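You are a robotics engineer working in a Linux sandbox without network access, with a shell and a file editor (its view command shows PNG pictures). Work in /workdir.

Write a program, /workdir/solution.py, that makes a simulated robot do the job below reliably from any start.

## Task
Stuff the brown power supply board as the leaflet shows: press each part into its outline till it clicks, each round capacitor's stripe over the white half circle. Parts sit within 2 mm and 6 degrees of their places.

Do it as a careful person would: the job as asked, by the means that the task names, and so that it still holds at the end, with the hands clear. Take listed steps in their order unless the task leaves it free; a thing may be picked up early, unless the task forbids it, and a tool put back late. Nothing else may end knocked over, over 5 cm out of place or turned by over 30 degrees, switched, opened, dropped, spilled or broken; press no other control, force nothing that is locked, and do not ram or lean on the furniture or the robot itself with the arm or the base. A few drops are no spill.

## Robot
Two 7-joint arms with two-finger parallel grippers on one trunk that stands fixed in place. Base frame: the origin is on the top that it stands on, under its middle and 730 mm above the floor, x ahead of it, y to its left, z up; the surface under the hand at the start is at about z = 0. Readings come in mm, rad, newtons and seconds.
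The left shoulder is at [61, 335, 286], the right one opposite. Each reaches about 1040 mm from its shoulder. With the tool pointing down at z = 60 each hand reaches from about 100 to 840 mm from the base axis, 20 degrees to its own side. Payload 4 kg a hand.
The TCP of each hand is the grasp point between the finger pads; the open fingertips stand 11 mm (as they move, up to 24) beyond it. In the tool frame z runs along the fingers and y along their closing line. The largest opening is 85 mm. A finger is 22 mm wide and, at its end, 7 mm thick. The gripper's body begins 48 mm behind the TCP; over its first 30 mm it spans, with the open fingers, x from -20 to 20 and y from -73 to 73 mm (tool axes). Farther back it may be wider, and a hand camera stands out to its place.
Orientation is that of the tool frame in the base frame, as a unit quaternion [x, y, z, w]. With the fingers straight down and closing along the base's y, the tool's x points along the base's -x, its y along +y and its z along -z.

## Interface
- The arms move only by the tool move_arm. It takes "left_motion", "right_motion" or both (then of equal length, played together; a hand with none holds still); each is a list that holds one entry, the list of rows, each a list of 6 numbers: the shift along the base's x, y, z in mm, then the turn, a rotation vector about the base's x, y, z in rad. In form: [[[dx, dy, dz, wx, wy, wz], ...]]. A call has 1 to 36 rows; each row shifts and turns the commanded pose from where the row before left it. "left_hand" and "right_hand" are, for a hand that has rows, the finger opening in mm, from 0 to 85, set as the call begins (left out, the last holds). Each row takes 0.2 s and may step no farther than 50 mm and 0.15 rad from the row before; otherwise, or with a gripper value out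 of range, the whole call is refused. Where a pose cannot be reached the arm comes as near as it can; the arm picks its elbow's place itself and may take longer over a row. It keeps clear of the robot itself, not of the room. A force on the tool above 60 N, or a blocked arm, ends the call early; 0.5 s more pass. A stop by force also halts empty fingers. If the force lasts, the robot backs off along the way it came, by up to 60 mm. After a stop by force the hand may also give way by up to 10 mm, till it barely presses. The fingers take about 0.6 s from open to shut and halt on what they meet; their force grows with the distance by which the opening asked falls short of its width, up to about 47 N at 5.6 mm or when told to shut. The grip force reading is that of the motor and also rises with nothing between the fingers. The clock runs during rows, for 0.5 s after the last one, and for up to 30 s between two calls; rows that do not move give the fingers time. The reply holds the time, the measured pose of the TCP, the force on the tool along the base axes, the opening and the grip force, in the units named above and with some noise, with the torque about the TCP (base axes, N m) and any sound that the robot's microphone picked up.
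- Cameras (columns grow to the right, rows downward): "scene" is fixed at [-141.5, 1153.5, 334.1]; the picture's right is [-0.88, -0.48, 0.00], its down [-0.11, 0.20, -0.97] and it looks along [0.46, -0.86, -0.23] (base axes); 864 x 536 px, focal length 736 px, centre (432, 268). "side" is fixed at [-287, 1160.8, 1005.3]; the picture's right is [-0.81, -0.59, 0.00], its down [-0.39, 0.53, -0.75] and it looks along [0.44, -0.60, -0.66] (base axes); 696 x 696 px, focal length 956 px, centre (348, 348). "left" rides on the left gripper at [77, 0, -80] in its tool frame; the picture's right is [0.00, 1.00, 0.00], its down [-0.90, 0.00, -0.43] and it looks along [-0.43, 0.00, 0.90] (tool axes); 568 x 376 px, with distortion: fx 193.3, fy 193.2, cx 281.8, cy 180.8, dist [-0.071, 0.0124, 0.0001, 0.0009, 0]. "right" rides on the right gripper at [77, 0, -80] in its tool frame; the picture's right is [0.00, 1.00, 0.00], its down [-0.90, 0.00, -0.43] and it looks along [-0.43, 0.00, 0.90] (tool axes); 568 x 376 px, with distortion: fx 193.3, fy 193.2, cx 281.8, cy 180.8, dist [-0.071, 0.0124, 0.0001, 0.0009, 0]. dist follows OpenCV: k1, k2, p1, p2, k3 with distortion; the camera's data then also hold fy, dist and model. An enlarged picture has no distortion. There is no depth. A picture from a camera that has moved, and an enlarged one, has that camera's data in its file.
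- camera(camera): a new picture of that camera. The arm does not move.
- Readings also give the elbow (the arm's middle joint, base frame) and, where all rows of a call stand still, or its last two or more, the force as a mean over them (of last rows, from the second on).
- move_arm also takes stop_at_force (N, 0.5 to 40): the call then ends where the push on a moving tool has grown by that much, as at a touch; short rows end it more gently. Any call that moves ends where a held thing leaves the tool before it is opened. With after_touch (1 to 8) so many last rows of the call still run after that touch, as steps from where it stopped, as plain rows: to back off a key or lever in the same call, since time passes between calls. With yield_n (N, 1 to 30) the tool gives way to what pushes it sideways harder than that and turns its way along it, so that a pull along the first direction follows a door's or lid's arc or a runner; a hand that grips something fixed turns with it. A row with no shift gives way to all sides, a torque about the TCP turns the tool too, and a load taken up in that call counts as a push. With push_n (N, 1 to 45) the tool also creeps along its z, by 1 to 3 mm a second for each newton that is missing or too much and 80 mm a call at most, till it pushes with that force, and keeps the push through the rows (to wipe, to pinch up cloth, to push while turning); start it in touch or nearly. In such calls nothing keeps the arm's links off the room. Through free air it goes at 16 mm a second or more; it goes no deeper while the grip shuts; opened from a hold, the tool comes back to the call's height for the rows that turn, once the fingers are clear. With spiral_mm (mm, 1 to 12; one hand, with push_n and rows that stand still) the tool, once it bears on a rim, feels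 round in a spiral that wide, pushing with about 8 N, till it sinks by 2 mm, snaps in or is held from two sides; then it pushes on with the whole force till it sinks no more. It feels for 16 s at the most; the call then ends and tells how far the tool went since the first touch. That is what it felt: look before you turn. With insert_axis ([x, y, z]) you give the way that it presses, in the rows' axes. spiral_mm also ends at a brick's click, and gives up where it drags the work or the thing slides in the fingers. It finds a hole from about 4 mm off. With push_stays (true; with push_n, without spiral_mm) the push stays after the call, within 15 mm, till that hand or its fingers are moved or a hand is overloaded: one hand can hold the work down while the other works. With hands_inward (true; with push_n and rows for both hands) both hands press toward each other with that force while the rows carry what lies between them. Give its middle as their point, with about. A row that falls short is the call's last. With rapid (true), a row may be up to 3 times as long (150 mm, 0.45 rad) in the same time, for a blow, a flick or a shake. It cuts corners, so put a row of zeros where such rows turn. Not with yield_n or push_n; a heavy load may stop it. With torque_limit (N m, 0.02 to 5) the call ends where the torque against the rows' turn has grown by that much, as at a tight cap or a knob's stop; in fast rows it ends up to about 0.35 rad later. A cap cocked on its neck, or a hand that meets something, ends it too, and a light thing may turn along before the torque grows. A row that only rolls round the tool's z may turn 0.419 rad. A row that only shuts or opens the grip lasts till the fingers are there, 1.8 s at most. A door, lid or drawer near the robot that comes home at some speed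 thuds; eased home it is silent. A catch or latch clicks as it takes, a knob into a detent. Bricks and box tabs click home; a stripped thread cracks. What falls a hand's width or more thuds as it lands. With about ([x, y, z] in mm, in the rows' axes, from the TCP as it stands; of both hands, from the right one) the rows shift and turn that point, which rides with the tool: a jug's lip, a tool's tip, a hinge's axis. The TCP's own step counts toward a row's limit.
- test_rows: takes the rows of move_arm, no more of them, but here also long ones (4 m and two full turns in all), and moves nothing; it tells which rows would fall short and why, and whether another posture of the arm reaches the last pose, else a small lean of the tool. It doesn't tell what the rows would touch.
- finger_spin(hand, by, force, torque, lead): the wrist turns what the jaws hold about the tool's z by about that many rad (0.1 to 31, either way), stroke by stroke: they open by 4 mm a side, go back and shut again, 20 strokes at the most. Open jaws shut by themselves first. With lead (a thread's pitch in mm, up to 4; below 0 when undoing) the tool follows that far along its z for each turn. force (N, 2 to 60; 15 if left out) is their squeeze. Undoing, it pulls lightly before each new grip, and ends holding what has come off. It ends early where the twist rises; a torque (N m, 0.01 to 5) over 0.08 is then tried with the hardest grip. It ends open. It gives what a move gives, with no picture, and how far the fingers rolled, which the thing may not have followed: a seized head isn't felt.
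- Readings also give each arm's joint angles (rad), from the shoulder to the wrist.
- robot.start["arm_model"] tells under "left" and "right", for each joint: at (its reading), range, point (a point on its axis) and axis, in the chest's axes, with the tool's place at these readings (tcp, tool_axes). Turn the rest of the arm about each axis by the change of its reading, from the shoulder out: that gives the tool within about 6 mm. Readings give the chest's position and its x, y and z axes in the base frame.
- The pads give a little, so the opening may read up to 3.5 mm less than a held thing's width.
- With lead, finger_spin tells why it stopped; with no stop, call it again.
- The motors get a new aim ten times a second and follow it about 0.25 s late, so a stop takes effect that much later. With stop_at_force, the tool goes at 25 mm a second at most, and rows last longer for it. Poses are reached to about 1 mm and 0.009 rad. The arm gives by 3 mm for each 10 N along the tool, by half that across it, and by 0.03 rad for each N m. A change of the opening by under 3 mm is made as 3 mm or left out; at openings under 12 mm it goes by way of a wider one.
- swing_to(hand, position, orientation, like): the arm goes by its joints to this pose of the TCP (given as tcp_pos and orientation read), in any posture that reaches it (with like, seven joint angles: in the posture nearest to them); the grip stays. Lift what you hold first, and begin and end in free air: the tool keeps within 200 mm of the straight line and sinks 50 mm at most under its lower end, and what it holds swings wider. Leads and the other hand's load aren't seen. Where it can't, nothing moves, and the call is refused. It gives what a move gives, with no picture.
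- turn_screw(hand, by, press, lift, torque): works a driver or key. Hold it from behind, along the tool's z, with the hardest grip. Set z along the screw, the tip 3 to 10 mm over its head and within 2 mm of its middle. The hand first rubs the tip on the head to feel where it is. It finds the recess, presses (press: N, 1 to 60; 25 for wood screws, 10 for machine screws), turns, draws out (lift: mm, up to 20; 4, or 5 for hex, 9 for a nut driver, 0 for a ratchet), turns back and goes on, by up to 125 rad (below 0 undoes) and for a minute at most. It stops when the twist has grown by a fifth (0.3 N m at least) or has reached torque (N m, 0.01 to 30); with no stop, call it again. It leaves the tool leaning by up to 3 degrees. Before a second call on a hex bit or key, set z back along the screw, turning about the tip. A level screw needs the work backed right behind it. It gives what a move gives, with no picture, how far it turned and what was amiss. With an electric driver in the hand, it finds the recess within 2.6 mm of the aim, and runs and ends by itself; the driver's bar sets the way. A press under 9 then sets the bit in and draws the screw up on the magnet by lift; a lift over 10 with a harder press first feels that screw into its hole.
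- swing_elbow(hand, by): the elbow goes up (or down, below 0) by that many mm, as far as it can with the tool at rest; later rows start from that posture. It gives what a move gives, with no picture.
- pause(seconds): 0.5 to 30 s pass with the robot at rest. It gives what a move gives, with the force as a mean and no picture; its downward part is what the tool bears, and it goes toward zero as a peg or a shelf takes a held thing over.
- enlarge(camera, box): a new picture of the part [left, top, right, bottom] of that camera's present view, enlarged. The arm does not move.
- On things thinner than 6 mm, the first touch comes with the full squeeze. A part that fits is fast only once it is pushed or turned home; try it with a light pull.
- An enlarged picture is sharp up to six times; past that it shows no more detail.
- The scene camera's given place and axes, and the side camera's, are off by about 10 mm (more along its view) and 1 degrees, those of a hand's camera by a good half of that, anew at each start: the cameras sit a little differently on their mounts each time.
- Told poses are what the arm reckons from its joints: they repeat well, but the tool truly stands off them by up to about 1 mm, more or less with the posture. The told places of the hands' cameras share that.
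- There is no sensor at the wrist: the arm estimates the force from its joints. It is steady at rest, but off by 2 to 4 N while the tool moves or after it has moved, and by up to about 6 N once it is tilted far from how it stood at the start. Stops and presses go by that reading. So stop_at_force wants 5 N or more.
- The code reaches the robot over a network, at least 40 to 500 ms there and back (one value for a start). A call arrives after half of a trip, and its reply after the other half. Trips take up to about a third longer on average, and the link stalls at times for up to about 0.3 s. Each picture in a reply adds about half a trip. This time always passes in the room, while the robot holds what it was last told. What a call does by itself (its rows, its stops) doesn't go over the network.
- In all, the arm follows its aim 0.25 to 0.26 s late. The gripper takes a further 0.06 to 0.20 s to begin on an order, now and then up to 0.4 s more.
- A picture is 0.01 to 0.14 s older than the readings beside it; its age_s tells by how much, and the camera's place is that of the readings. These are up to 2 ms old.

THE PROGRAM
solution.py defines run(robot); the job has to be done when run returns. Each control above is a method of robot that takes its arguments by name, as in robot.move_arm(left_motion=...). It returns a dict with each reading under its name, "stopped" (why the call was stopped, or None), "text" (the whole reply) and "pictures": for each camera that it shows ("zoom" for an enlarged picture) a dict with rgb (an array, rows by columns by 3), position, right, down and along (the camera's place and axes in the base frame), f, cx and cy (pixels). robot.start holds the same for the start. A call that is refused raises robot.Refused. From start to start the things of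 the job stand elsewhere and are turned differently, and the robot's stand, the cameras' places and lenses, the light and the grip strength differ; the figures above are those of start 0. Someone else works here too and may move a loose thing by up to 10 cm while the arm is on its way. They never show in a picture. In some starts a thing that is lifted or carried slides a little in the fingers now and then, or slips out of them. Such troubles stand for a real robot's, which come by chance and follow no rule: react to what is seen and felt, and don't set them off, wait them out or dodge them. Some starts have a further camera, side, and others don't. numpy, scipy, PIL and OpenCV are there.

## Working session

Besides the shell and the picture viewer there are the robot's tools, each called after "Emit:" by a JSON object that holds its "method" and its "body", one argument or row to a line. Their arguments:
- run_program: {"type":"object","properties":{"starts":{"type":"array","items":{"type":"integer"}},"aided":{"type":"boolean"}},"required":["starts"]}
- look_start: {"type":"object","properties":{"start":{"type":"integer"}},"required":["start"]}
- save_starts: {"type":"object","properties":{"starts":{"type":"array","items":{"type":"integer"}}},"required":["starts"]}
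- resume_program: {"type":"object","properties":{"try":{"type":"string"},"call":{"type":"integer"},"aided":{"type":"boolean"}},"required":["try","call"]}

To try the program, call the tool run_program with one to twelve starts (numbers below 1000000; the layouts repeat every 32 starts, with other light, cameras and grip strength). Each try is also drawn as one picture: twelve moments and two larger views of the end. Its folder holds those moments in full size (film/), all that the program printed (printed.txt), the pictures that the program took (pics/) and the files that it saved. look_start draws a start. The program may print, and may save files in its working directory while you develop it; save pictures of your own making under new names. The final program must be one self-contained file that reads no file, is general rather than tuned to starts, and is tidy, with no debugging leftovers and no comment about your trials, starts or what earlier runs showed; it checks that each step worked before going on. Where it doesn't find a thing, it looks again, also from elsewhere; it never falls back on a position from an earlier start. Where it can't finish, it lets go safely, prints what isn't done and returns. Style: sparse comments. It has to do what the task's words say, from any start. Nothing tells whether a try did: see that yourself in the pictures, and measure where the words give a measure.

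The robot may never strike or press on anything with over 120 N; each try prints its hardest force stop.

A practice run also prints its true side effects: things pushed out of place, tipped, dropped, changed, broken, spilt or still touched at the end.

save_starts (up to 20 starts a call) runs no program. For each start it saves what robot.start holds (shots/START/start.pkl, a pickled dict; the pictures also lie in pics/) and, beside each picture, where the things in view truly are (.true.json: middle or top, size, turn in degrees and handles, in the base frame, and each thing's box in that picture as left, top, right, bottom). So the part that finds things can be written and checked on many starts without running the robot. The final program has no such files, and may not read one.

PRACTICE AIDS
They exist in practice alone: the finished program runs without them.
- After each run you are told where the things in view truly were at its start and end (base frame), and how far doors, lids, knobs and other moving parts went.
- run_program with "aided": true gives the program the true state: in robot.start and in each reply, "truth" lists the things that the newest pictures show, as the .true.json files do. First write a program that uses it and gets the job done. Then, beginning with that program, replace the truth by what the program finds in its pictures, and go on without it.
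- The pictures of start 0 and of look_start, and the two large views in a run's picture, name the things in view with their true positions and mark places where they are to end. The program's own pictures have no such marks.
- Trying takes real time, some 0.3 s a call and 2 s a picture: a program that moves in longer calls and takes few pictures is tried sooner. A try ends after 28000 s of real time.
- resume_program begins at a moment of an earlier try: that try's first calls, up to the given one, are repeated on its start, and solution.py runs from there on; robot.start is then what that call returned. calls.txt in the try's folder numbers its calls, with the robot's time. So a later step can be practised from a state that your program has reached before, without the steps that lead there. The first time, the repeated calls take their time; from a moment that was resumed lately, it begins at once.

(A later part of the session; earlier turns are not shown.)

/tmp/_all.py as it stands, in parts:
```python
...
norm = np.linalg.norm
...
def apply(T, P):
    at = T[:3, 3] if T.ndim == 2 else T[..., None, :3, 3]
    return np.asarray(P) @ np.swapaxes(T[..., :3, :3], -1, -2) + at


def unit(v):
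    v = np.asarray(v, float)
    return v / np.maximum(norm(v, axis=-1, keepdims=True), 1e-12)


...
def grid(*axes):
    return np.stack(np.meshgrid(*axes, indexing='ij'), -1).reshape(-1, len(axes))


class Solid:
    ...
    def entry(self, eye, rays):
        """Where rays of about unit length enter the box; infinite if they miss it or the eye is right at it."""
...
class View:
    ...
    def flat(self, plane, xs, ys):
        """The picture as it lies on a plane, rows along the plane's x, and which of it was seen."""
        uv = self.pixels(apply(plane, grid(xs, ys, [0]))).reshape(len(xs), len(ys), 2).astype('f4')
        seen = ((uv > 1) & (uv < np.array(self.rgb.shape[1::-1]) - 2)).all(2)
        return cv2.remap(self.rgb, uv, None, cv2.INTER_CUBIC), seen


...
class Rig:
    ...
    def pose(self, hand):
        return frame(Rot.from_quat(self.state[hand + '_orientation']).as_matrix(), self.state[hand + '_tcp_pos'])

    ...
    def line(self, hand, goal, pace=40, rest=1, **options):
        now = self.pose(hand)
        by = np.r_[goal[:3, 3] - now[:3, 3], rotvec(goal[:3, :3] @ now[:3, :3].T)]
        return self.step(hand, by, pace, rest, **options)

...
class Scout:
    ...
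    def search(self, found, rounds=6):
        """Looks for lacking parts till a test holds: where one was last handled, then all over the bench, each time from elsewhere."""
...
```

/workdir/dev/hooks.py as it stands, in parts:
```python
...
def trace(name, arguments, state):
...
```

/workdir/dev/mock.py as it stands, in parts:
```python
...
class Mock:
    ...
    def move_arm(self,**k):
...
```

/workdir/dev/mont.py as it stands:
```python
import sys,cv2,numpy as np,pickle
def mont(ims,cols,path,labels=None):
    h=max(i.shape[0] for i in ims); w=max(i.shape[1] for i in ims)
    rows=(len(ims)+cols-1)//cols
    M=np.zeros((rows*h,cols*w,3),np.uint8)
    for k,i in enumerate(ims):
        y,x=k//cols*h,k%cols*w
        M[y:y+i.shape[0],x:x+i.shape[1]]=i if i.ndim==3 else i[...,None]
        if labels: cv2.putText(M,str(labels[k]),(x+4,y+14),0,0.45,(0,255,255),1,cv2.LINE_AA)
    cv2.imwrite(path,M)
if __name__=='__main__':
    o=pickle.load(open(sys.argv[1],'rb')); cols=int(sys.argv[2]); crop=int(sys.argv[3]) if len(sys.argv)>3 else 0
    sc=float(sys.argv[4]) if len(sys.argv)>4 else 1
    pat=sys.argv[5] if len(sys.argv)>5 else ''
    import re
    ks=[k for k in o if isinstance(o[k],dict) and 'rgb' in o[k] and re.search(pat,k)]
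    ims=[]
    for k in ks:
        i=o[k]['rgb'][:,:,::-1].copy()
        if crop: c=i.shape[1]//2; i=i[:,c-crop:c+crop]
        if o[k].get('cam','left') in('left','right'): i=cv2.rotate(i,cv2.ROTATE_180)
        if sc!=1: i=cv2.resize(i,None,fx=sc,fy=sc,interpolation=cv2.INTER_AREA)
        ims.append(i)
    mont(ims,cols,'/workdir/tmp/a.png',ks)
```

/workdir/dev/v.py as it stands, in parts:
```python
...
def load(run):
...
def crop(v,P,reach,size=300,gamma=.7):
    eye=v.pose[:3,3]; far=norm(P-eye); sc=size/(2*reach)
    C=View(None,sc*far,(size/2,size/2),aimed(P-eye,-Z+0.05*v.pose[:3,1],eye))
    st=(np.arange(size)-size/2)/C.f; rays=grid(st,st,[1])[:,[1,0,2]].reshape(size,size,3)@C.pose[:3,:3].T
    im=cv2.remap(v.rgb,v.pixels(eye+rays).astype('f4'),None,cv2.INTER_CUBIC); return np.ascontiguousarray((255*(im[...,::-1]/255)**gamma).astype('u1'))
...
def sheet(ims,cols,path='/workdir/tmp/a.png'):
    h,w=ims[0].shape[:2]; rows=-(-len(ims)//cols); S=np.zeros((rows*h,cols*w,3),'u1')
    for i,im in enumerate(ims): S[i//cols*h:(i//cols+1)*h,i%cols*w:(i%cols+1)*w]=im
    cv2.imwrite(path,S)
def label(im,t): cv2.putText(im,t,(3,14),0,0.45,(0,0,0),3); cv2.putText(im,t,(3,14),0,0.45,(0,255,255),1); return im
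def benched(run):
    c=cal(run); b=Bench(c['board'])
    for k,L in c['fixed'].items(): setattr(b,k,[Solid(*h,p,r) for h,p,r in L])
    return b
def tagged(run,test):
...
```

```bash
cd /workdir && cat dev/slips.py; awk '$2>930 && $2<960' runs/028_start41/trace.txt | cut -c1-210; echo; awk '$2>3150 && $2<3190' runs/028_start46/trace.txt | cut -c1-210; grep -n "passed its limit" runs/028_start38/trace.txt | cut -c1-250
```

```text
import re,glob,pickle,numpy as np
for r in sorted(glob.glob('runs/02[12]_start*')):
    try: B=pickle.load(open(r+'/cal.pkl','rb'))['board']
    except Exception: continue
    shut={}; last={}
    for l in open(r+'/trace.txt'):
        m=re.match(r'(\d+) ([\d.]+) (\w+) (\w+) (\d+) \[.*?\] (\{.*?\}) \[(.*?)\] \[(.*?)\] ([-\d.]+) (.*)',l)
        if not m: continue
        n,t,name,hand,_,opt,pos,f,w,rest=m.groups(); t=float(t); w=float(w); pos=np.array(pos.split(','),float)
        if "_hand': 0.0" in opt and w>4: shut[hand]=(t,pos)
        elif "_hand'" in opt: shut.pop(hand,None)
        elif hand in shut and ('left the tool' in rest or w<4):
            p=(np.linalg.inv(B)@np.r_[pos,1])[:3]
            print(r[5:],n,name,hand,'dt %.0f'%(t-shut[hand][0]),'moved %.0f'%np.linalg.norm(pos-shut[hand][1]),'board xy',p.round(), 'OVER' if abs(p[0])<130 and abs(p[1])<90 else '', 'left' in rest[:60] and 'left the tool' in rest); shut.pop(hand)
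511 931.9 move_arm left 1 [0. 0. 0. 0. 0. 0.] {'left_hand': 23.0} [290.6, 542.6, 235.9] [0.9, -0.7, 0.4] 22.8 None []
512 934.5 swing_to right 1 [0 0 0 0 0 0] {} [461.6, -113.5, 200.8] [-0.9, -1.6, -0.1] 14.4 None []
513 937.1 swing_to right 1 [0 0 0 0 0 0] {} [366.2, -399.7, 236.2] [0.3, -1.6, -0.7] 14.4 None []
514 941.4 swing_to left 1 [0 0 0 0 0 0] {} [482.5, 215.7, 199.3] [0.5, -0.5, -0.9] 22.8 None []
515 945.7 swing_to left 1 [0 0 0 0 0 0] {} [219.5, -192.9, 127.3] [-0.3, -1.8, 0.1] 22.8 None []
516 946.8 pause left 1 [0 0 0 0 0 0] {'seconds': 0.5} [219.7, -192.9, 127.7] [-0.3, -1.7, 0.2] 22.8 None []
518 950.8 move_arm left 5 [ -0.9   -0.55 -69.89  -0.01  -0.01  -0.01] {'stop_at_force': 14} [219.2, -192.9, 57.7] [-0.2, -1.8, 2.0] 22.8 None []
519 953.0 move_arm left 8 [ -0.19  -1.25 -29.88   0.01   0.     0.  ] {'stop_at_force': 7} [219.0, -194.4, 27.8] [0.5, -1.1, -0.1] 22.8 None []
520 955.0 move_arm left 6 [0. 0. 0. 0. 0. 0.] {'left_hand': 0.0} [219.0, -194.5, 28.1] [0.1, -0.8, 0.8] 14.4 None []
521 956.6 move_arm left 5 [ 0.  0. 25.  0.  0.  0.] {} [219.0, -194.3, 52.8] [-0.2, -1.1, -0.4] 14.4 None []
522 957.9 move_arm left 5 [ 0.    0.   67.95  0.    0.    0.  ] {} [218.4, -194.1, 121.0] [-1.2, -1.4, -0.4] 0.0 stopped in row 5 (left hand): the held thing left the tool; the commanded pose is now the measure

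1503 3150.3 pause left 1 [0 0 0 0 0 0] {'seconds': 0.5} [300.0, 43.2, 262.3] [4.0, 1.2, -1.1] 36.9 None []
1506 3152.5 move_arm left 1 [0. 0. 0. 0. 0. 0.] {'left_hand': 25.975086212158203} [300.0, 43.2, 262.3] [3.9, 1.4, -1.1] 25.6 None []
1507 3155.6 swing_to left 1 [0 0 0 0 0 0] {} [277.3, 125.5, 225.8] [3.9, 1.4, -1.8] 26.0 None []
1508 3158.7 swing_to left 1 [0 0 0 0 0 0] {} [383.0, 63.8, 210.7] [5.7, 1.4, 2.7] 26.0 None []
1509 3159.8 pause left 1 [0 0 0 0 0 0] {'seconds': 0.5} [382.8, 63.6, 210.8] [5.7, 1.3, 2.8] 26.0 None []
1512 3161.9 move_arm left 1 [0. 0. 0. 0. 0. 0.] {'left_hand': 25.975086212158203} [382.8, 63.6, 210.7] [5.7, 1.4, 2.8] 26.0 None []
1513 3164.8 move_arm left 4 [-26.88 -31.05 -19.15  -0.    -0.     0.  ] {'stop_at_force': 14} [355.9, 32.1, 191.4] [6.8, 2.1, 1.2] 26.0 None []
1514 3167.1 move_arm left 8 [-17.67 -20.21 -12.5   -0.    -0.     0.  ] {'stop_at_force': 7} [338.3, 11.8, 178.6] [6.8, 2.2, 0.9] 26.0 None []
1515 3169.3 move_arm left 6 [0. 0. 0. 0. 0. 0.] {'left_hand': 0.0} [338.4, 11.8, 178.7] [6.9, 2.2, 0.9] 17.3 None []
1516 3171.0 move_arm right 4 [0. 0. 0. 0. 0. 0.] {'right_hand': 33.9} [327.6, -20.2, 178.5] [0.5, 2.4, 0.4] 33.6 None []
1517 3172.7 move_arm right 5 [  8.11 -16.98  16.46   0.     0.     0.  ] {} [335.5, -36.7, 194.9] [-0.8, 1.2, 1.9] 33.6 None []
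1518 3174.5 move_arm right 6 [ 14.59 -30.56  29.64   0.     0.     0.  ] {} [350.2, -67.5, 224.1] [-0.2, 1.2, -1.2] 33.6 None []
1521 3178.5 swing_to right 1 [0 0 0 0 0 0] {} [283.5, -98.5, 240.6] [1.3, -0.4, -0.6] 33.6 None []
1522 3181.3 swing_to right 1 [0 0 0 0 0 0] {} [324.7, -8.1, 275.2] [0.2, 0.6, 2.9] 33.6 None []
1523 3182.4 pause left 1 [0 0 0 0 0 0] {'seconds': 0.5} [338.4, 11.8, 178.6] [6.6, 2.4, 1.2] 17.3 None []
1526 3185.7 swing_to left 1 [0 0 0 0 0 0] {} [365.1, 147.3, 171.6] [4.4, 0.3, -0.2] 0.0 stopped (left hand): the held thing left the tool; the commanded pose is now the measured one ['heard: thud']
1527 3188.6 swing_to left 1 [0 0 0 0 0 0] {} [356.1, 224.7, 304.7] [2.8, 0.0, -0.9] 0.0 None []
1528 3189.8 pause left 1 [0 0 0 0 0 0] {'seconds': 0.5} [356.2, 224.7, 304.3] [2.8, 0.1, -0.9] 0.0 None []
485:673 1312.0 move_arm left 5 [ 0.  0. 25.  0.  0.  0.] {} [384.4, 437.1, 52.6] [0.2, 0.3, -1.2] 12.1 stopped in row 5 (left hand): the force on the tool passed its limit at 62 N (the readings are from after the stop); the commanded pose is now the 
```

```bash
cd /workdir && cat > dev/drops.py <<'E'
import re,glob,pickle,sys,numpy as np
np.set_printoptions(suppress=True,precision=0)
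for r in sorted(sum([glob.glob('runs/%s_start*'%a) for a in sys.argv[1:]],[])):
    try: B=pickle.load(open(r+'/cal.pkl','rb'))['board']
    except Exception: continue
    shut={}; last={}; L=open(r+'/log.txt').read().splitlines()
    for l in open(r+'/trace.txt'):
        m=re.match(r'(\d+) ([\d.]+) (\w+) (\w+) (\d+) \[.*?\] (\{.*?\}) \[(.*?)\] \[(.*?)\] ([-\d.]+) (.*)',l)
        if not m: continue
        n,t,name,hand,_,opt,pos,f,w,rest=m.groups(); t=float(t); w=float(w); pos=np.array(pos.split(','),float)
        if "_hand': 0.0" in opt and w>4: shut[hand]=(t,pos)
        elif "_hand'" in opt: shut.pop(hand,None)
        elif hand in shut and ('left the tool' in rest or w<4):
            kind=[re.match(r'== \(.*?\) (\d+) (\w+)',x) for x in L]; kind=[k.group(2) for k in kind if k and int(k.group(1))<t][-1]
            f=[re.search(r'\] (\w+) score ([-\d.]+) lead \S+ \d \[(.*?)\] \[.*\] (\d+)$',x) for x in L if x.startswith('inspect')]
            f=[np.array(k.group(3).split(),float) for k in f if k and int(k.group(4))>t and k.group(1)==kind and float(k.group(2))>0.6]
            at=f[0] if f else np.full(3,np.nan)
            print(r[5:],kind,name,hand,'dt %.0f'%(t-shut[hand][0]),'from',last[hand],'to',pos,'found',at,'dist %.0f %.0f'%(np.linalg.norm((at-last[hand])[:2]),np.linalg.norm((at-pos)[:2])), 'boardy %.0f'%B[1,3]); shut.pop(hand)
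        last[hand]=pos
E
python3 dev/drops.py 021 022 023 026 028 | grep -v "start36 choke"
```

```text
022_start0 brown swing_to right dt 7 from [442.  74. 136.] to [397.  19. 108.] found [380.  92.  13.] dist 64 76 boardy 309
022_start0 brown swing_to left dt 10 from [277.  77. 164.] to [274.  62. 163.] found [197. 225.  13.] dist 169 180 boardy 309
022_start1 red swing_to right dt 18 from [336. -33. 185.] to [362.  93. 211.] found [360.  60.   6.] dist 95 33 boardy 310
022_start1 teal swing_to right dt 34 from [330.  76. 164.] to [309. 194. 137.] found [372.  23.  11.] dist 67 182 boardy 310
022_start1 sink move_arm left dt 3 from [328. 147.  52.] to [328. 147.  57.] found [332. 153.   8.] dist 8 8 boardy 310
022_start6 long swing_to left dt 9 from [320.  12. 187.] to [229.  59. 141.] found [ 97. 138.   5.] dist 257 154 boardy 210
022_start6 yellow move_arm left dt 2 from [384. 437.  55.] to [386. 437. 108.] found [384. 438.  27.] dist 1 2 boardy 210
022_start6 yellow move_arm left dt 2 from [382. 437.  58.] to [384. 437. 104.] found [383. 438.  27.] dist 1 1 boardy 210
022_start6 large move_arm left dt 3 from [400.  -1.  64.] to [400.  -1. 131.] found [386.  34.  15.] dist 37 38 boardy 210
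022_start6 sink swing_to right dt 44 from [329.  -9. 176.] to [335.  -3. 186.] found [315.  -1.  20.] dist 16 21 boardy 210
022_start7 long swing_to right dt 16 from [319. -31. 187.] to [324.  30. 194.] found [343.  -0.  19.] dist 39 35 boardy 410
022_start7 black move_arm left dt 4 from [497. 184.  53.] to [497. 184. 131.] found [481. 162.   7.] dist 27 27 boardy 410
022_start7 large swing_to left dt 19 from [330.   0. 200.] to [385. 274. 156.] found [395. 247.  19.] dist 255 29 boardy 410
022_start7 sink swing_to left dt 9 from [346.  22. 182.] to [370. 139. 210.] found [381. 157.   8.] dist 139 21 boardy 410
026_start10 relay swing_to right dt 33 from [368.  93. 162.] to [358. 227. 132.] found [275. 221.  38.] dist 158 83 boardy 210
026_start10 green swing_to left dt 7 from [359. -12. 132.] to [298.  37. 102.] found [377.   9.   8.] dist 28 84 boardy 210
026_start10 choke move_arm left dt 9 from [390.   2.  99.] to [390.   2.  72.] found [415.  13.   9.] dist 27 28 boardy 210
026_start10 sink swing_to right dt 19 from [336.  -3. 246.] to [345.  12. 219.] found [214. -17.   8.] dist 123 134 boardy 210
026_start11 red swing_to left dt 14 from [528. 651. 344.] to [558. 563. 310.] found [363. 687.  19.] dist 169 231 boardy 410
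026_start11 black swing_to right dt 14 from [330. -30. 192.] to [362. 118. 172.] found [337. 172.   6.] dist 202 59 boardy 410
026_start11 large swing_to left dt 14 from [330.   0. 199.] to [391. 155. 173.] found [177. 113.  15.] dist 189 217 boardy 410
026_start11 brown swing_to left dt 7 from [365. -94. 172.] to [525. -62. 105.] found [533.  63.  13.] dist 230 125 boardy 410
026_start11 brown move_arm left dt 14 from [274. 471. 147.] to [273. 471. 120.] found [271. 470.  51.] dist 3 2 boardy 410
026_start13 short move_arm left dt 24 from [328. 367.  65.] to [330. 366.  66.] found [nan nan nan] dist nan nan boardy 260
026_start13 yellow swing_to right dt 43 from [335. -31. 189.] to [350.  20. 172.] found [259. -34.   6.] dist 76 106 boardy 260
026_start7 red move_arm right dt 25 from [269. 424. 134.] to [270. 424. 111.] found [270. 429.  41.] dist 4 4 boardy 410
026_start7 black swing_to right dt 7 from [202. 251. 131.] to [240. 184. 141.] found [326. 213.   6.] dist 130 91 boardy 410
026_start7 sink swing_to right dt 50 from [445. 147. 197.] to [430. 293. 154.] found [452. 368.   8.] dist 221 78 boardy 410
026_start8 green swing_to right dt 18 from [335.  33. 115.] to [346. 160. 125.] found [510. 101.   8.] dist 187 174 boardy 310
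026_start8 green swing_to right dt 15 from [343. -37. 182.] to [322. -14. 148.] found [nan nan nan] dist nan nan boardy 310
026_start9 green swing_to right dt 16 from [338.  32. 121.] to [345. 160. 132.] found [372. 155.   8.] dist 128 28 boardy 310
028_start32 yellow swing_to left dt 19 from [400. 360. 141.] to [325.   7. 181.] found [233.  87.   6.] dist 320 121 boardy 310
028_start32 green swing_to right dt 23 from [338.  36. 115.] to [346.  79. 110.] found [384. 101.  13.] dist 80 44 boardy 310
028_start32 black swing_to right dt 10 from [647. -79. 183.] to [542. -68. 221.] found [519. -69.   6.] dist 128 24 boardy 310
028_start34 relay swing_to left dt 13 from [196. 533. 120.] to [349. 383. 131.] found [353. 354.   9.] dist 238 30 boardy 210
028_start34 teal swing_to right dt 8 from [ 549. -173.  135.] to [ 486. -129.  133.] found [ 625. -197.   11.] dist 79 154 boardy 210
028_start35 relay move_arm left dt 2 from [159. 570.  28.] to [159. 571.  53.] found [157. 563.   8.] dist 8 8 boardy 310
028_start35 green swing_to left dt 10 from [334. 662. 132.] to [395. 546. 119.] found [512. 551.   8.] dist 209 117 boardy 310
028_start35 sink swing_to left dt 28 from [343.  18. 180.] to [314. 104. 155.] found [392.  69.   8.] dist 71 85 boardy 310
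028_start38 yellow move_arm left dt 3 from [384. 437.  53.] to [385. 438. 108.] found [383. 438.  27.] dist 1 2 boardy 210
028_start38 yellow move_arm left dt 2 from [383. 438.  50.] to [382. 438.  74.] found [383. 437.  27.] dist 1 2 boardy 210
028_start41 short move_arm left dt 3 from [ 219. -194.   53.] to [ 218. -194.  121.] found [nan nan nan] dist nan nan boardy 310
028_start46 red swing_to left dt 8 from [341.  15. 178.] to [368.  98. 160.] found [258.  82.  19.] dist 106 111 boardy 460
028_start46 green move_arm right dt 3 from [196. 259.  52.] to [196. 259. 109.] found [197. 300.   8.] dist 41 41 boardy 460
028_start46 green move_arm right dt 3 from [196. 313.  53.] to [196. 313. 131.] found [196. 216.   8.] dist 97 96 boardy 460
028_start46 choke swing_to left dt 16 from [338.  12. 179.] to [365. 147. 172.] found [446. 381.   9.] dist 384 247 boardy 460
028_start46 choke swing_to left dt 8 from [492. 406. 340.] to [522. 300. 285.] found [446. 381.   9.] dist 52 111 boardy 460
```

```bash
cd /workdir && export OMP_NUM_THREADS=1 OPENBLAS_NUM_THREADS=1 && cat > /tmp/t.py <<'E'
exec(open('/workdir/dev/v.py').read())
ims=[]
for r,tag in [('028_start41','search'),('028_start46','search'),('028_start34','survey'),('028_start37','survey')]:
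    b=benched(r)
    G=tagged(r,lambda d:d['tag']==tag and d['hand']=='right' or d['tag']==tag and d['tool'][1,3]<b.board[1,3]-300)
    vs=G[tag][:150]
    xs=np.arange(380,820,1.); ys=np.arange(-380,460,1.)
    out=np.zeros((len(xs),len(ys),3),'u1'); best=np.full(out.shape[:2],1e9)
    Gd=apply(b.plane,grid(xs,ys,[0])).reshape(len(xs),len(ys),3)
    for v in vs:
        im,seen=v.flat(b.plane,xs,ys)
        if not seen.any(): continue
        eye=v.pose[:3,3]; d=norm(Gd[...,:2]-eye[:2],axis=2)
        s=Gd[::8,::8]; hid=np.zeros(s.shape[:2],bool)
        for so in v.solids: hid|=so.entry(eye,unit(s-eye))<norm(s-eye,axis=2)
        hid=cv2.resize(hid.astype('u1'),Gd.shape[1::-1],interpolation=0)
        d=d+1000.*hid+(500 if v.f<300 else 0)
        m=seen&(d<best); out[m]=im[m]; best[m]=d[m]
    im=np.ascontiguousarray((255*(out[...,::-1]/255)**.7).astype('u1'))
    cv2.line(im,(0,200),(840,200),(0,0,255),1); cv2.line(im,(260,200),(260,440),(0,0,255),1)
    ims.append(label(im,r+' boardy %.0f x %.0f'%(b.board[1,3],b.board[0,3])))
sheet(ims,2)
E
python3 /tmp/t.py
```

```text
(no output)
```

View /workdir/tmp/a.png

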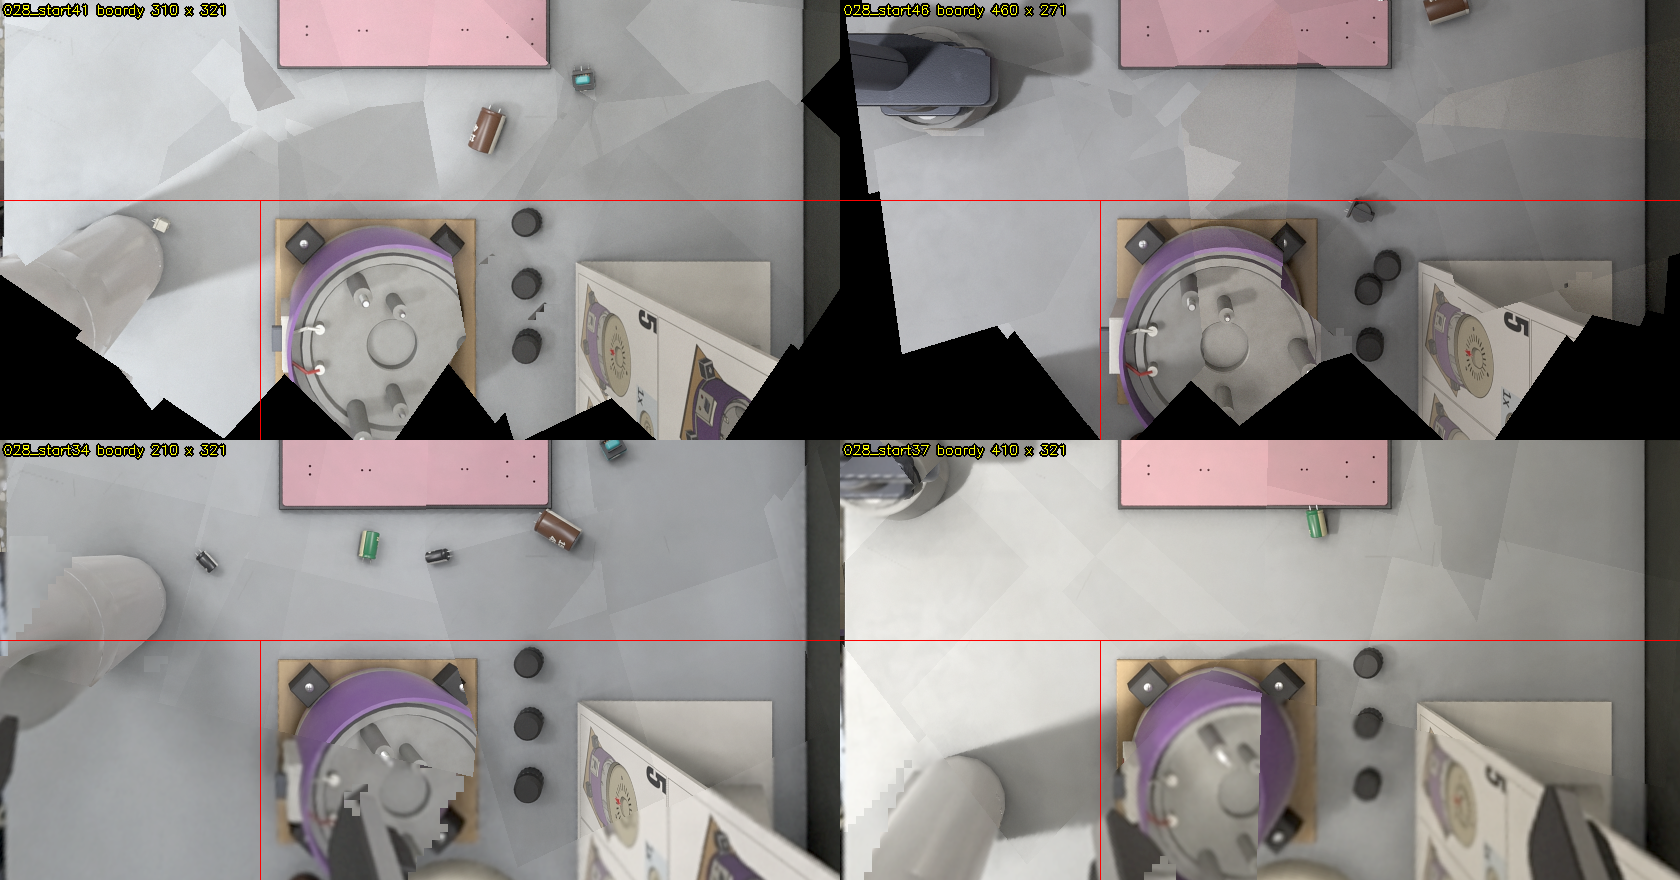

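```bash
cd /workdir && export OMP_NUM_THREADS=1 OPENBLAS_NUM_THREADS=1 && grep -A6 -E "^== .*yellow \[38" runs/028_start38/log.txt | cut -c1-200 | head -30; awk '$2>1305 && $2<1430 && /move_arm/' runs/028_start38/trace.txt | grep -A2 "hand': 0.0" | cut -c1-220 | head -14; cat > /tmp/t.py <<'E'
exec(open('/workdir/dev/v.py').read())
G=tagged('028_start38',lambda d:d['tag'].startswith('clue') and 'yellow' in d['tag'] and abs(float(d['tag'].split()[5])-438)<25 and abs(float(d['tag'].split()[4])-385)<25)
ims=[]
for k,vs in G.items():
    print(k,len(vs))
    for v in vs[:3]: ims.append(crop(v,np.array([385,438,23.]),30,300))
sheet(ims[:9],3)
E
python3 /tmp/t.py
```

```text
== ('yellow', -66, 6) 1288 yellow [384.53 437.21  24.88] left seat cost 0.6 w 12.0 gap 4.5 [0. 1. 0.] down [-0.01  0.01 -1.  ]
hover score 1.11 [ 0.13  0.84 -0.09] 0.6 #669
approach left [-0.61  0.46  0.29] 0.51 [ 0.7  1.2 -0.9] False
grip left 12.0 12.1 47.1 [-0.1  1.8 -0.8]
TROUBLE 1322 a part slipped out
inspect clue 1 yellow 2.28 381.8 437.9 24.0 ['yellow', 'large'] [381.76 437.86  24.  ] yellow score 0.81 lead 0.07 3 [383.47 437.87  27.  ] [0.   0.06 1.  ] 1342
== ('yellow', -66, 6) 1342 yellow [383.47 437.87  27.  ] left seat cost 0.6 w 12.0 gap 4.5 [0. 1. 0.] down [ 0.06 -0.02 -1.  ]
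hover score 0.84 [ 0.36  0.23 -0.18] 0.1 #697
approach left [-0.05  0.16 -0.12] 0.56 [-0.1  0.4 -0.9] False
grip left 12.0 12.1 47.1 [ 0.6  0.  -1. ]
TROUBLE 1369 a part slipped out
inspect clue 1 yellow 2.24 383.3 436.7 24.0 ['yellow', 'large'] [383.34 436.69  24.  ] yellow score 0.81 lead 0.11 4 [383.22 437.48  27.09] [ 0.01 -0.08  1.  ] 1408
== ('yellow', -66, 6) 1408 yellow [383.22 437.48  27.09] left seat cost 0.6 w 12.0 gap 4.5 [0. 1. 0.] down [ 0.08 -0.02 -1.  ]
hover score 0.99 [ 0.09  0.05 -0.18] 0.4 #729
approach left [ 0.04 -0.46  0.03] 0.36 [ 1.8  1.7 -0.4] False
grip left 12.0 12.1 47.3 [3.8 1.2 1.3]
measure left 1 score 0.84 lead 0.10 [ 1.74 -1.74 -7.1 ] 3.4 #740
load left score 0.61 [0.1 0.5] [-0.13  0.02  0.04] #742
approach left [-0.66  0.47  0.47] 0.43 [0.8 2.  0.2] False
672 1310.1 move_arm left 6 [0. 0. 0. 0. 0. 0.] {'left_hand': 0.0} [385.3, 437.5, 48.1] [-0.1, 1.8, -0.8] 12.1 None []
673 1312.0 move_arm left 5 [ 0.  0. 25.  0.  0.  0.] {} [384.4, 437.1, 52.6] [0.2, 0.3, -1.2] 12.1 stopped in row 5 (left hand): the force on the tool passed its limit at 62 N (the readings are from after the stop); the 
674 1313.1 move_arm left 5 [ 0.    0.   72.48  0.    0.    0.  ] {} [385.0, 437.5, 107.6] [-0.1, -0.5, -0.4] 0.0 stopped in row 4 (left hand): the held thing left the tool; the commanded pose is now the measured one []
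--
700 1362.6 move_arm left 6 [0. 0. 0. 0. 0. 0.] {'left_hand': 0.0} [382.7, 438.4, 50.4] [0.6, 0.0, -1.0] 12.1 None []
701 1364.4 move_arm left 5 [ 0.  0. 25.  0.  0.  0.] {} [382.1, 438.5, 74.1] [-0.9, -0.4, -1.1] 0.0 stopped in row 5 (left hand): the held thing left the tool; the commanded pose is now the measured one []
702 1365.8 move_arm left 4 [ 0.    0.   50.98  0.    0.    0.  ] {} [382.4, 438.6, 125.6] [-0.2, 0.2, -0.8] 0.0 None []
clue 11 yellow 2.08 382.4 436.5 24.0 3
clue 1 yellow 2.28 381.8 437.9 24.0 3
clue 1 yellow 2.24 383.3 436.7 24.0 4
```

View /workdir/tmp/a.png

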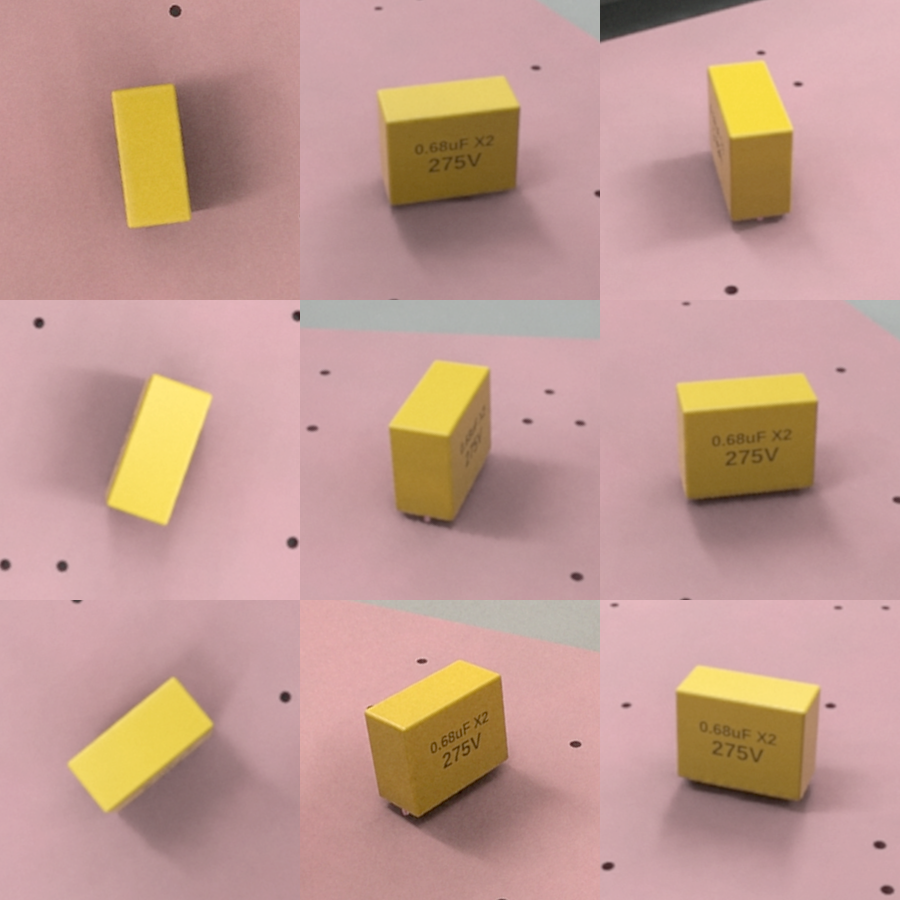

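```bash
cd /workdir && sed -n 670,674p runs/028_start38/calls.txt; export OMP_NUM_THREADS=1; cat > /tmp/t.py <<'E'
exec(open('/workdir/dev/v.py').read())
for r in ('028_start38','028_start36'):
    b=benched(r); print([(s.pose[:3,3],s.half,s.pose[:3,0]) for s in b.pads[::2]])
E
python3 /tmp/t.py; cat > solution.py <<'E'
import numpy as np
def run(robot):
    def show(tag, r):
        print(tag, r['time'], r['left_tcp_pos'], 'F', r['left_contact_force'], r['left_grip_width'], (r['stopped'] or '')[:70], flush=True)
    def go(way, far, **k):
        n = int(np.ceil(far / 5))
        r = robot.move_arm(left_motion=[[[*(far / n * np.array(way, float)), 0, 0, 0]] * n + [[0] * 6] * ('yield_n' not in k)], **k)
        show((way, far, k), r)
        return r
    show('start', robot.start)
    z = robot.start['left_tcp_pos'][2]
    r = go((0, 0, 1), 25, stop_at_force=9)
    for _ in range(5):
        if not r['stopped']:
            break
        r = go((0, 0, -1), max(r['left_tcp_pos'][2] - z - 0.5, 0.1), stop_at_force=12)
        r = go((0, -1, 0), 20, stop_at_force=15)
        r = go((0, 0, 1), 25, stop_at_force=9)
    robot.camera(camera='left')
E
```

```text
670 1305.7 s move_arm
671 1307.9 s move_arm
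672 1310.1 s move_arm
673 1312.0 s move_arm
674 1313.1 s move_arm
[(array([ 353.62, -168.47,    6.5 ]), array([ 68.25, 134.25,   6.5 ]), array([ 0., -1.,  0.])), (array([354.91, 433.78,   6.5 ]), array([ 69.  , 134.25,   6.5 ]), array([ 0., -1.,  0.]))]
[(array([ 304.71, -118.93,    6.5 ]), array([ 68.25, 133.5 ,   6.5 ]), array([-0., -1.,  0.])), (array([304.93, 484.07,   6.5 ]), array([ 68.25, 134.25,   6.5 ]), array([-0., -1.,  0.]))]
```

Emit:
{"method": "resume_program", "body": {
  "try": "028_start38",
  "call": 672
}}

```text
start 38: the program ran to its end; ended at 1328 s after 17 calls; force stops 0; side effects: psu block is still touched; picture: runs/032_start38/film.png
truly, at the start (base frame, mm): short white header middle [482.0, -28.0, 5.0], turned -101.0 degrees; long cream header middle [185.0, 310.0, 5.0], turned -89.0 degrees; blue relay middle [450.0, 517.0, 8.0], turned 148.0 degrees; yellow block capacitor middle [221.0, 20.0, 6.0], turned 153.0 degrees; yellow block capacitor middle [385.0, 438.0, 23.0], turned 71.0 degrees; red dipped capacitor middle [472.0, 184.0, 6.0], turned 156.0 degrees; red dipped capacitor middle [286.0, 57.0, 6.0], turned 163.0 degrees; black round capacitor middle [141.0, 36.0, 6.0], turned -161.0 degrees; black round capacitor middle [114.0, -86.0, 6.0], turned 159.0 degrees; green round capacitor middle [195.0, 104.0, 8.0], turned 122.0 degrees; green round capacitor middle [154.0, 366.0, 8.0], turned -99.0 degrees; green round capacitor middle [509.0, -246.0, 8.0], turned -69.0 degrees; copper line choke middle [436.0, 266.0, 9.0], turned -145.0 degrees; copper line choke middle [531.0, 455.0, 9.0], turned -113.0 degrees; small teal transformer middle [477.0, -78.0, 10.0], turned 59.0 degrees; large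 yellow transformer middle [152.0, -239.0, 17.0], turned -10.0 degrees
truly, at the end (base frame, mm): short white header middle [379.0, 318.0, 34.0], turned -90.0 degrees; long cream header middle [261.0, 113.0, 34.0], turned -90.0 degrees; blue relay middle [327.0, 314.0, 36.0], turned -90.0 degrees; yellow block capacitor middle [379.0, 282.0, 38.0], turned -91.0 degrees; yellow block capacitor middle [385.0, 437.0, 24.0], turned 72.0 degrees; red dipped capacitor middle [269.0, 228.0, 37.0], turned 90.0 degrees; red dipped capacitor middle [269.0, 312.0, 37.0], turned 90.0 degrees; black round capacitor middle [141.0, 36.0, 6.0], turned -161.0 degrees; black round capacitor middle [114.0, -86.0, 6.0], turned 159.0 degrees; green round capacitor middle [195.0, 104.0, 8.0], turned 122.0 degrees; green round capacitor middle [154.0, 366.0, 8.0], turned -99.0 degrees; green round capacitor middle [509.0, -246.0, 8.0], turned -69.0 degrees; copper line choke middle [436.0, 266.0, 9.0], turned -145.0 degrees; copper line choke middle [531.0, 455.0, 9.0], turned -113.0 degrees; small teal transformer middle [477.0, -78.0, 10.0], turned 59.0 degrees; large yellow transformer middle [152.0, -239.0, 17.0], turned -10.0 degrees
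start 1310.1 [385.3, 437.4, 48.1] F [-0.1, 1.8, -0.8] 12.1 
((0, 0, 1), 25, {'stop_at_force': 9}) 1311.2 [385.2, 437.3, 48.2] F [0.3, 1.5, -1.1] 12.1 stopped in row 2 (left hand): the force on the tool changed by as much
((0, 0, -1), 0.1, {'stop_at_force': 12}) 1312.3 [385.2, 437.3, 48.2] F [0.4, 1.4, -0.9] 12.1 
((0, -1, 0), 20, {'stop_at_force': 15}) 1313.5 [385.1, 437.0, 48.2] F [-0.8, 1.0, -0.3] 12.1 stopped in row 3 (left hand): the force on the tool changed by as much
((0, 0, 1), 25, {'stop_at_force': 9}) 1314.6 [385.1, 437.2, 48.2] F [-0.4, 0.6, -0.4] 12.1 stopped in row 2 (left hand): the force on the tool changed by as much
((0, 0, -1), 0.1, {'stop_at_force': 12}) 1315.6 [385.1, 437.2, 48.2] F [-0.1, 0.6, -0.4] 12.1 
((0, -1, 0), 20, {'stop_at_force': 15}) 1316.8 [385.0, 436.9, 48.2] F [-1.1, 0.7, -1.7] 12.1 stopped in row 3 (left hand): the force on the tool changed by as much
((0, 0, 1), 25, {'stop_at_force': 9}) 1317.9 [385.0, 437.1, 48.3] F [-0.6, 0.5, -2.0] 12.1 stopped in row 2 (left hand): the force on the tool changed by as much
((0, 0, -1), 0.1, {'stop_at_force': 12}) 1318.9 [385.0, 437.1, 48.3] F [-0.5, 0.3, -1.6] 12.1 
((0, -1, 0), 20, {'stop_at_force': 15}) 1320.1 [385.1, 436.9, 48.4] F [0.0, -1.0, -0.5] 12.1 stopped in row 3 (left hand): the force on the tool changed by as much
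((0, 0, 1), 25, {'stop_at_force': 9}) 1321.2 [385.0, 437.3, 48.4] F [0.3, 0.7, -0.2] 12.1 stopped in row 2 (left hand): the force on the tool changed by as much
((0, 0, -1), 0.1, {'stop_at_force': 12}) 1322.2 [385.0, 437.3, 48.4] F [0.5, 0.9, -0.1] 12.1 
((0, -1, 0), 20, {'stop_at_force': 15}) 1323.4 [385.0, 437.0, 48.4] F [-0.6, 0.4, -1.2] 12.1 stopped in row 3 (left hand): the force on the tool changed by as much
((0, 0, 1), 25, {'stop_at_force': 9}) 1324.5 [385.0, 437.2, 48.5] F [-0.2, 0.0, -1.1] 12.1 stopped in row 2 (left hand): the force on the tool changed by as much
((0, 0, -1), 0.1, {'stop_at_force': 12}) 1325.5 [385.0, 437.2, 48.5] F [0.0, 0.0, -1.1] 12.1 
((0, -1, 0), 20, {'stop_at_force': 15}) 1326.8 [384.9, 436.8, 48.5] F [0.1, -0.3, -1.1] 12.1 stopped in row 3 (left hand): the force on the tool changed by as much
((0, 0, 1), 25, {'stop_at_force': 9}) 1327.8 [385.1, 437.1, 48.5] F [-0.4, 0.0, -0.9] 12.1 stopped in row 2 (left hand): the force on the tool changed by as much
```

```bash
cd /workdir && cat > solution.py <<'E'
import numpy as np
def run(robot):
    def go(tag, rows, **k):
        r = robot.move_arm(left_motion=[np.array(rows, float).tolist()], **k)
        print(tag, r['time'], r['left_tcp_pos'], 'F', r['left_contact_force'], r['left_moment'], r['left_grip_width'], (r['stopped'] or '')[:70], flush=True)
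        return r
    zero = [0] * 6
    go('pull', [[0, 0, 2, 0, 0, 0]] * 4 + [zero] * 2)
    for _ in range(3):
        r = go('hold', [zero] * 20)
    if r['left_contact_force'][2] > -5:
        return
    for axis in (3, 4, 5, 3, 4, 5):
        w = np.eye(6)[axis] * 0.07
        r = go(('rock', axis), [w, w, -w, -w, -w, -w, w, w] * 2 + [zero] * 2, about=[0, 0, -34])
        if r['left_contact_force'][2] > -5:
            break
    go('up', [[0, 0, 5, 0, 0, 0]] * 5 + [zero], stop_at_force=10)
    robot.camera(camera='left')
E
```

```text
(no output)
```

Emit:
{"method": "resume_program", "body": {
  "try": "028_start38",
  "call": 672
}}

```text
start 38: the program ran to its end; ended at 1326 s after 4 calls; force stops 0; side effects: psu block is still touched; picture: runs/033_start38/film.png
truly, at the start (base frame, mm): short white header middle [482.0, -28.0, 5.0], turned -101.0 degrees; long cream header middle [185.0, 310.0, 5.0], turned -89.0 degrees; blue relay middle [450.0, 517.0, 8.0], turned 148.0 degrees; yellow block capacitor middle [221.0, 20.0, 6.0], turned 153.0 degrees; yellow block capacitor middle [385.0, 438.0, 23.0], turned 71.0 degrees; red dipped capacitor middle [472.0, 184.0, 6.0], turned 156.0 degrees; red dipped capacitor middle [286.0, 57.0, 6.0], turned 163.0 degrees; black round capacitor middle [141.0, 36.0, 6.0], turned -161.0 degrees; black round capacitor middle [114.0, -86.0, 6.0], turned 159.0 degrees; green round capacitor middle [195.0, 104.0, 8.0], turned 122.0 degrees; green round capacitor middle [154.0, 366.0, 8.0], turned -99.0 degrees; green round capacitor middle [509.0, -246.0, 8.0], turned -69.0 degrees; copper line choke middle [436.0, 266.0, 9.0], turned -145.0 degrees; copper line choke middle [531.0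, 455.0, 9.0], turned -113.0 degrees; small teal transformer middle [477.0, -78.0, 10.0], turned 59.0 degrees; large yellow transformer middle [152.0, -239.0, 17.0], turned -10.0 degrees
truly, at the end (base frame, mm): short white header middle [379.0, 318.0, 34.0], turned -90.0 degrees; long cream header middle [261.0, 113.0, 34.0], turned -90.0 degrees; blue relay middle [327.0, 314.0, 36.0], turned -90.0 degrees; yellow block capacitor middle [379.0, 282.0, 38.0], turned -91.0 degrees; yellow block capacitor middle [385.0, 438.0, 31.0], turned 72.0 degrees; red dipped capacitor middle [269.0, 228.0, 37.0], turned 90.0 degrees; red dipped capacitor middle [269.0, 312.0, 37.0], turned 90.0 degrees; black round capacitor middle [141.0, 36.0, 6.0], turned -161.0 degrees; black round capacitor middle [114.0, -86.0, 6.0], turned 159.0 degrees; green round capacitor middle [195.0, 104.0, 8.0], turned 122.0 degrees; green round capacitor middle [154.0, 366.0, 8.0], turned -99.0 degrees; green round capacitor middle [509.0, -246.0, 8.0], turned -69.0 degrees; copper line choke middle [436.0, 266.0, 9.0], turned -145.0 degrees; copper line choke middle [531.0, 455.0, 9.0], turned -113.0 degrees; small teal transformer middle [477.0, -78.0, 10.0], turned 59.0 degrees; large yellow transformer middle [152.0, -239.0, 17.0], turned -10.0 degrees
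pull 1312.0 [385.1, 437.3, 48.4] F [4.1, 2.7, -21.7] [-0.21, 0.1, -0.02] 12.1 
hold 1316.6 [385.1, 437.4, 49.7] F [3.6, 2.3, -18.7] [-0.17, 0.17, 0.04] 12.1 
hold 1321.1 [385.0, 437.5, 56.2] F [-0.1, 1.4, -1.2] [-0.23, 0.05, -0.01] 12.1 
hold 1325.8 [385.1, 437.6, 56.3] F [-0.2, 1.3, -1.3] [-0.24, 0.03, -0.02] 12.1
```

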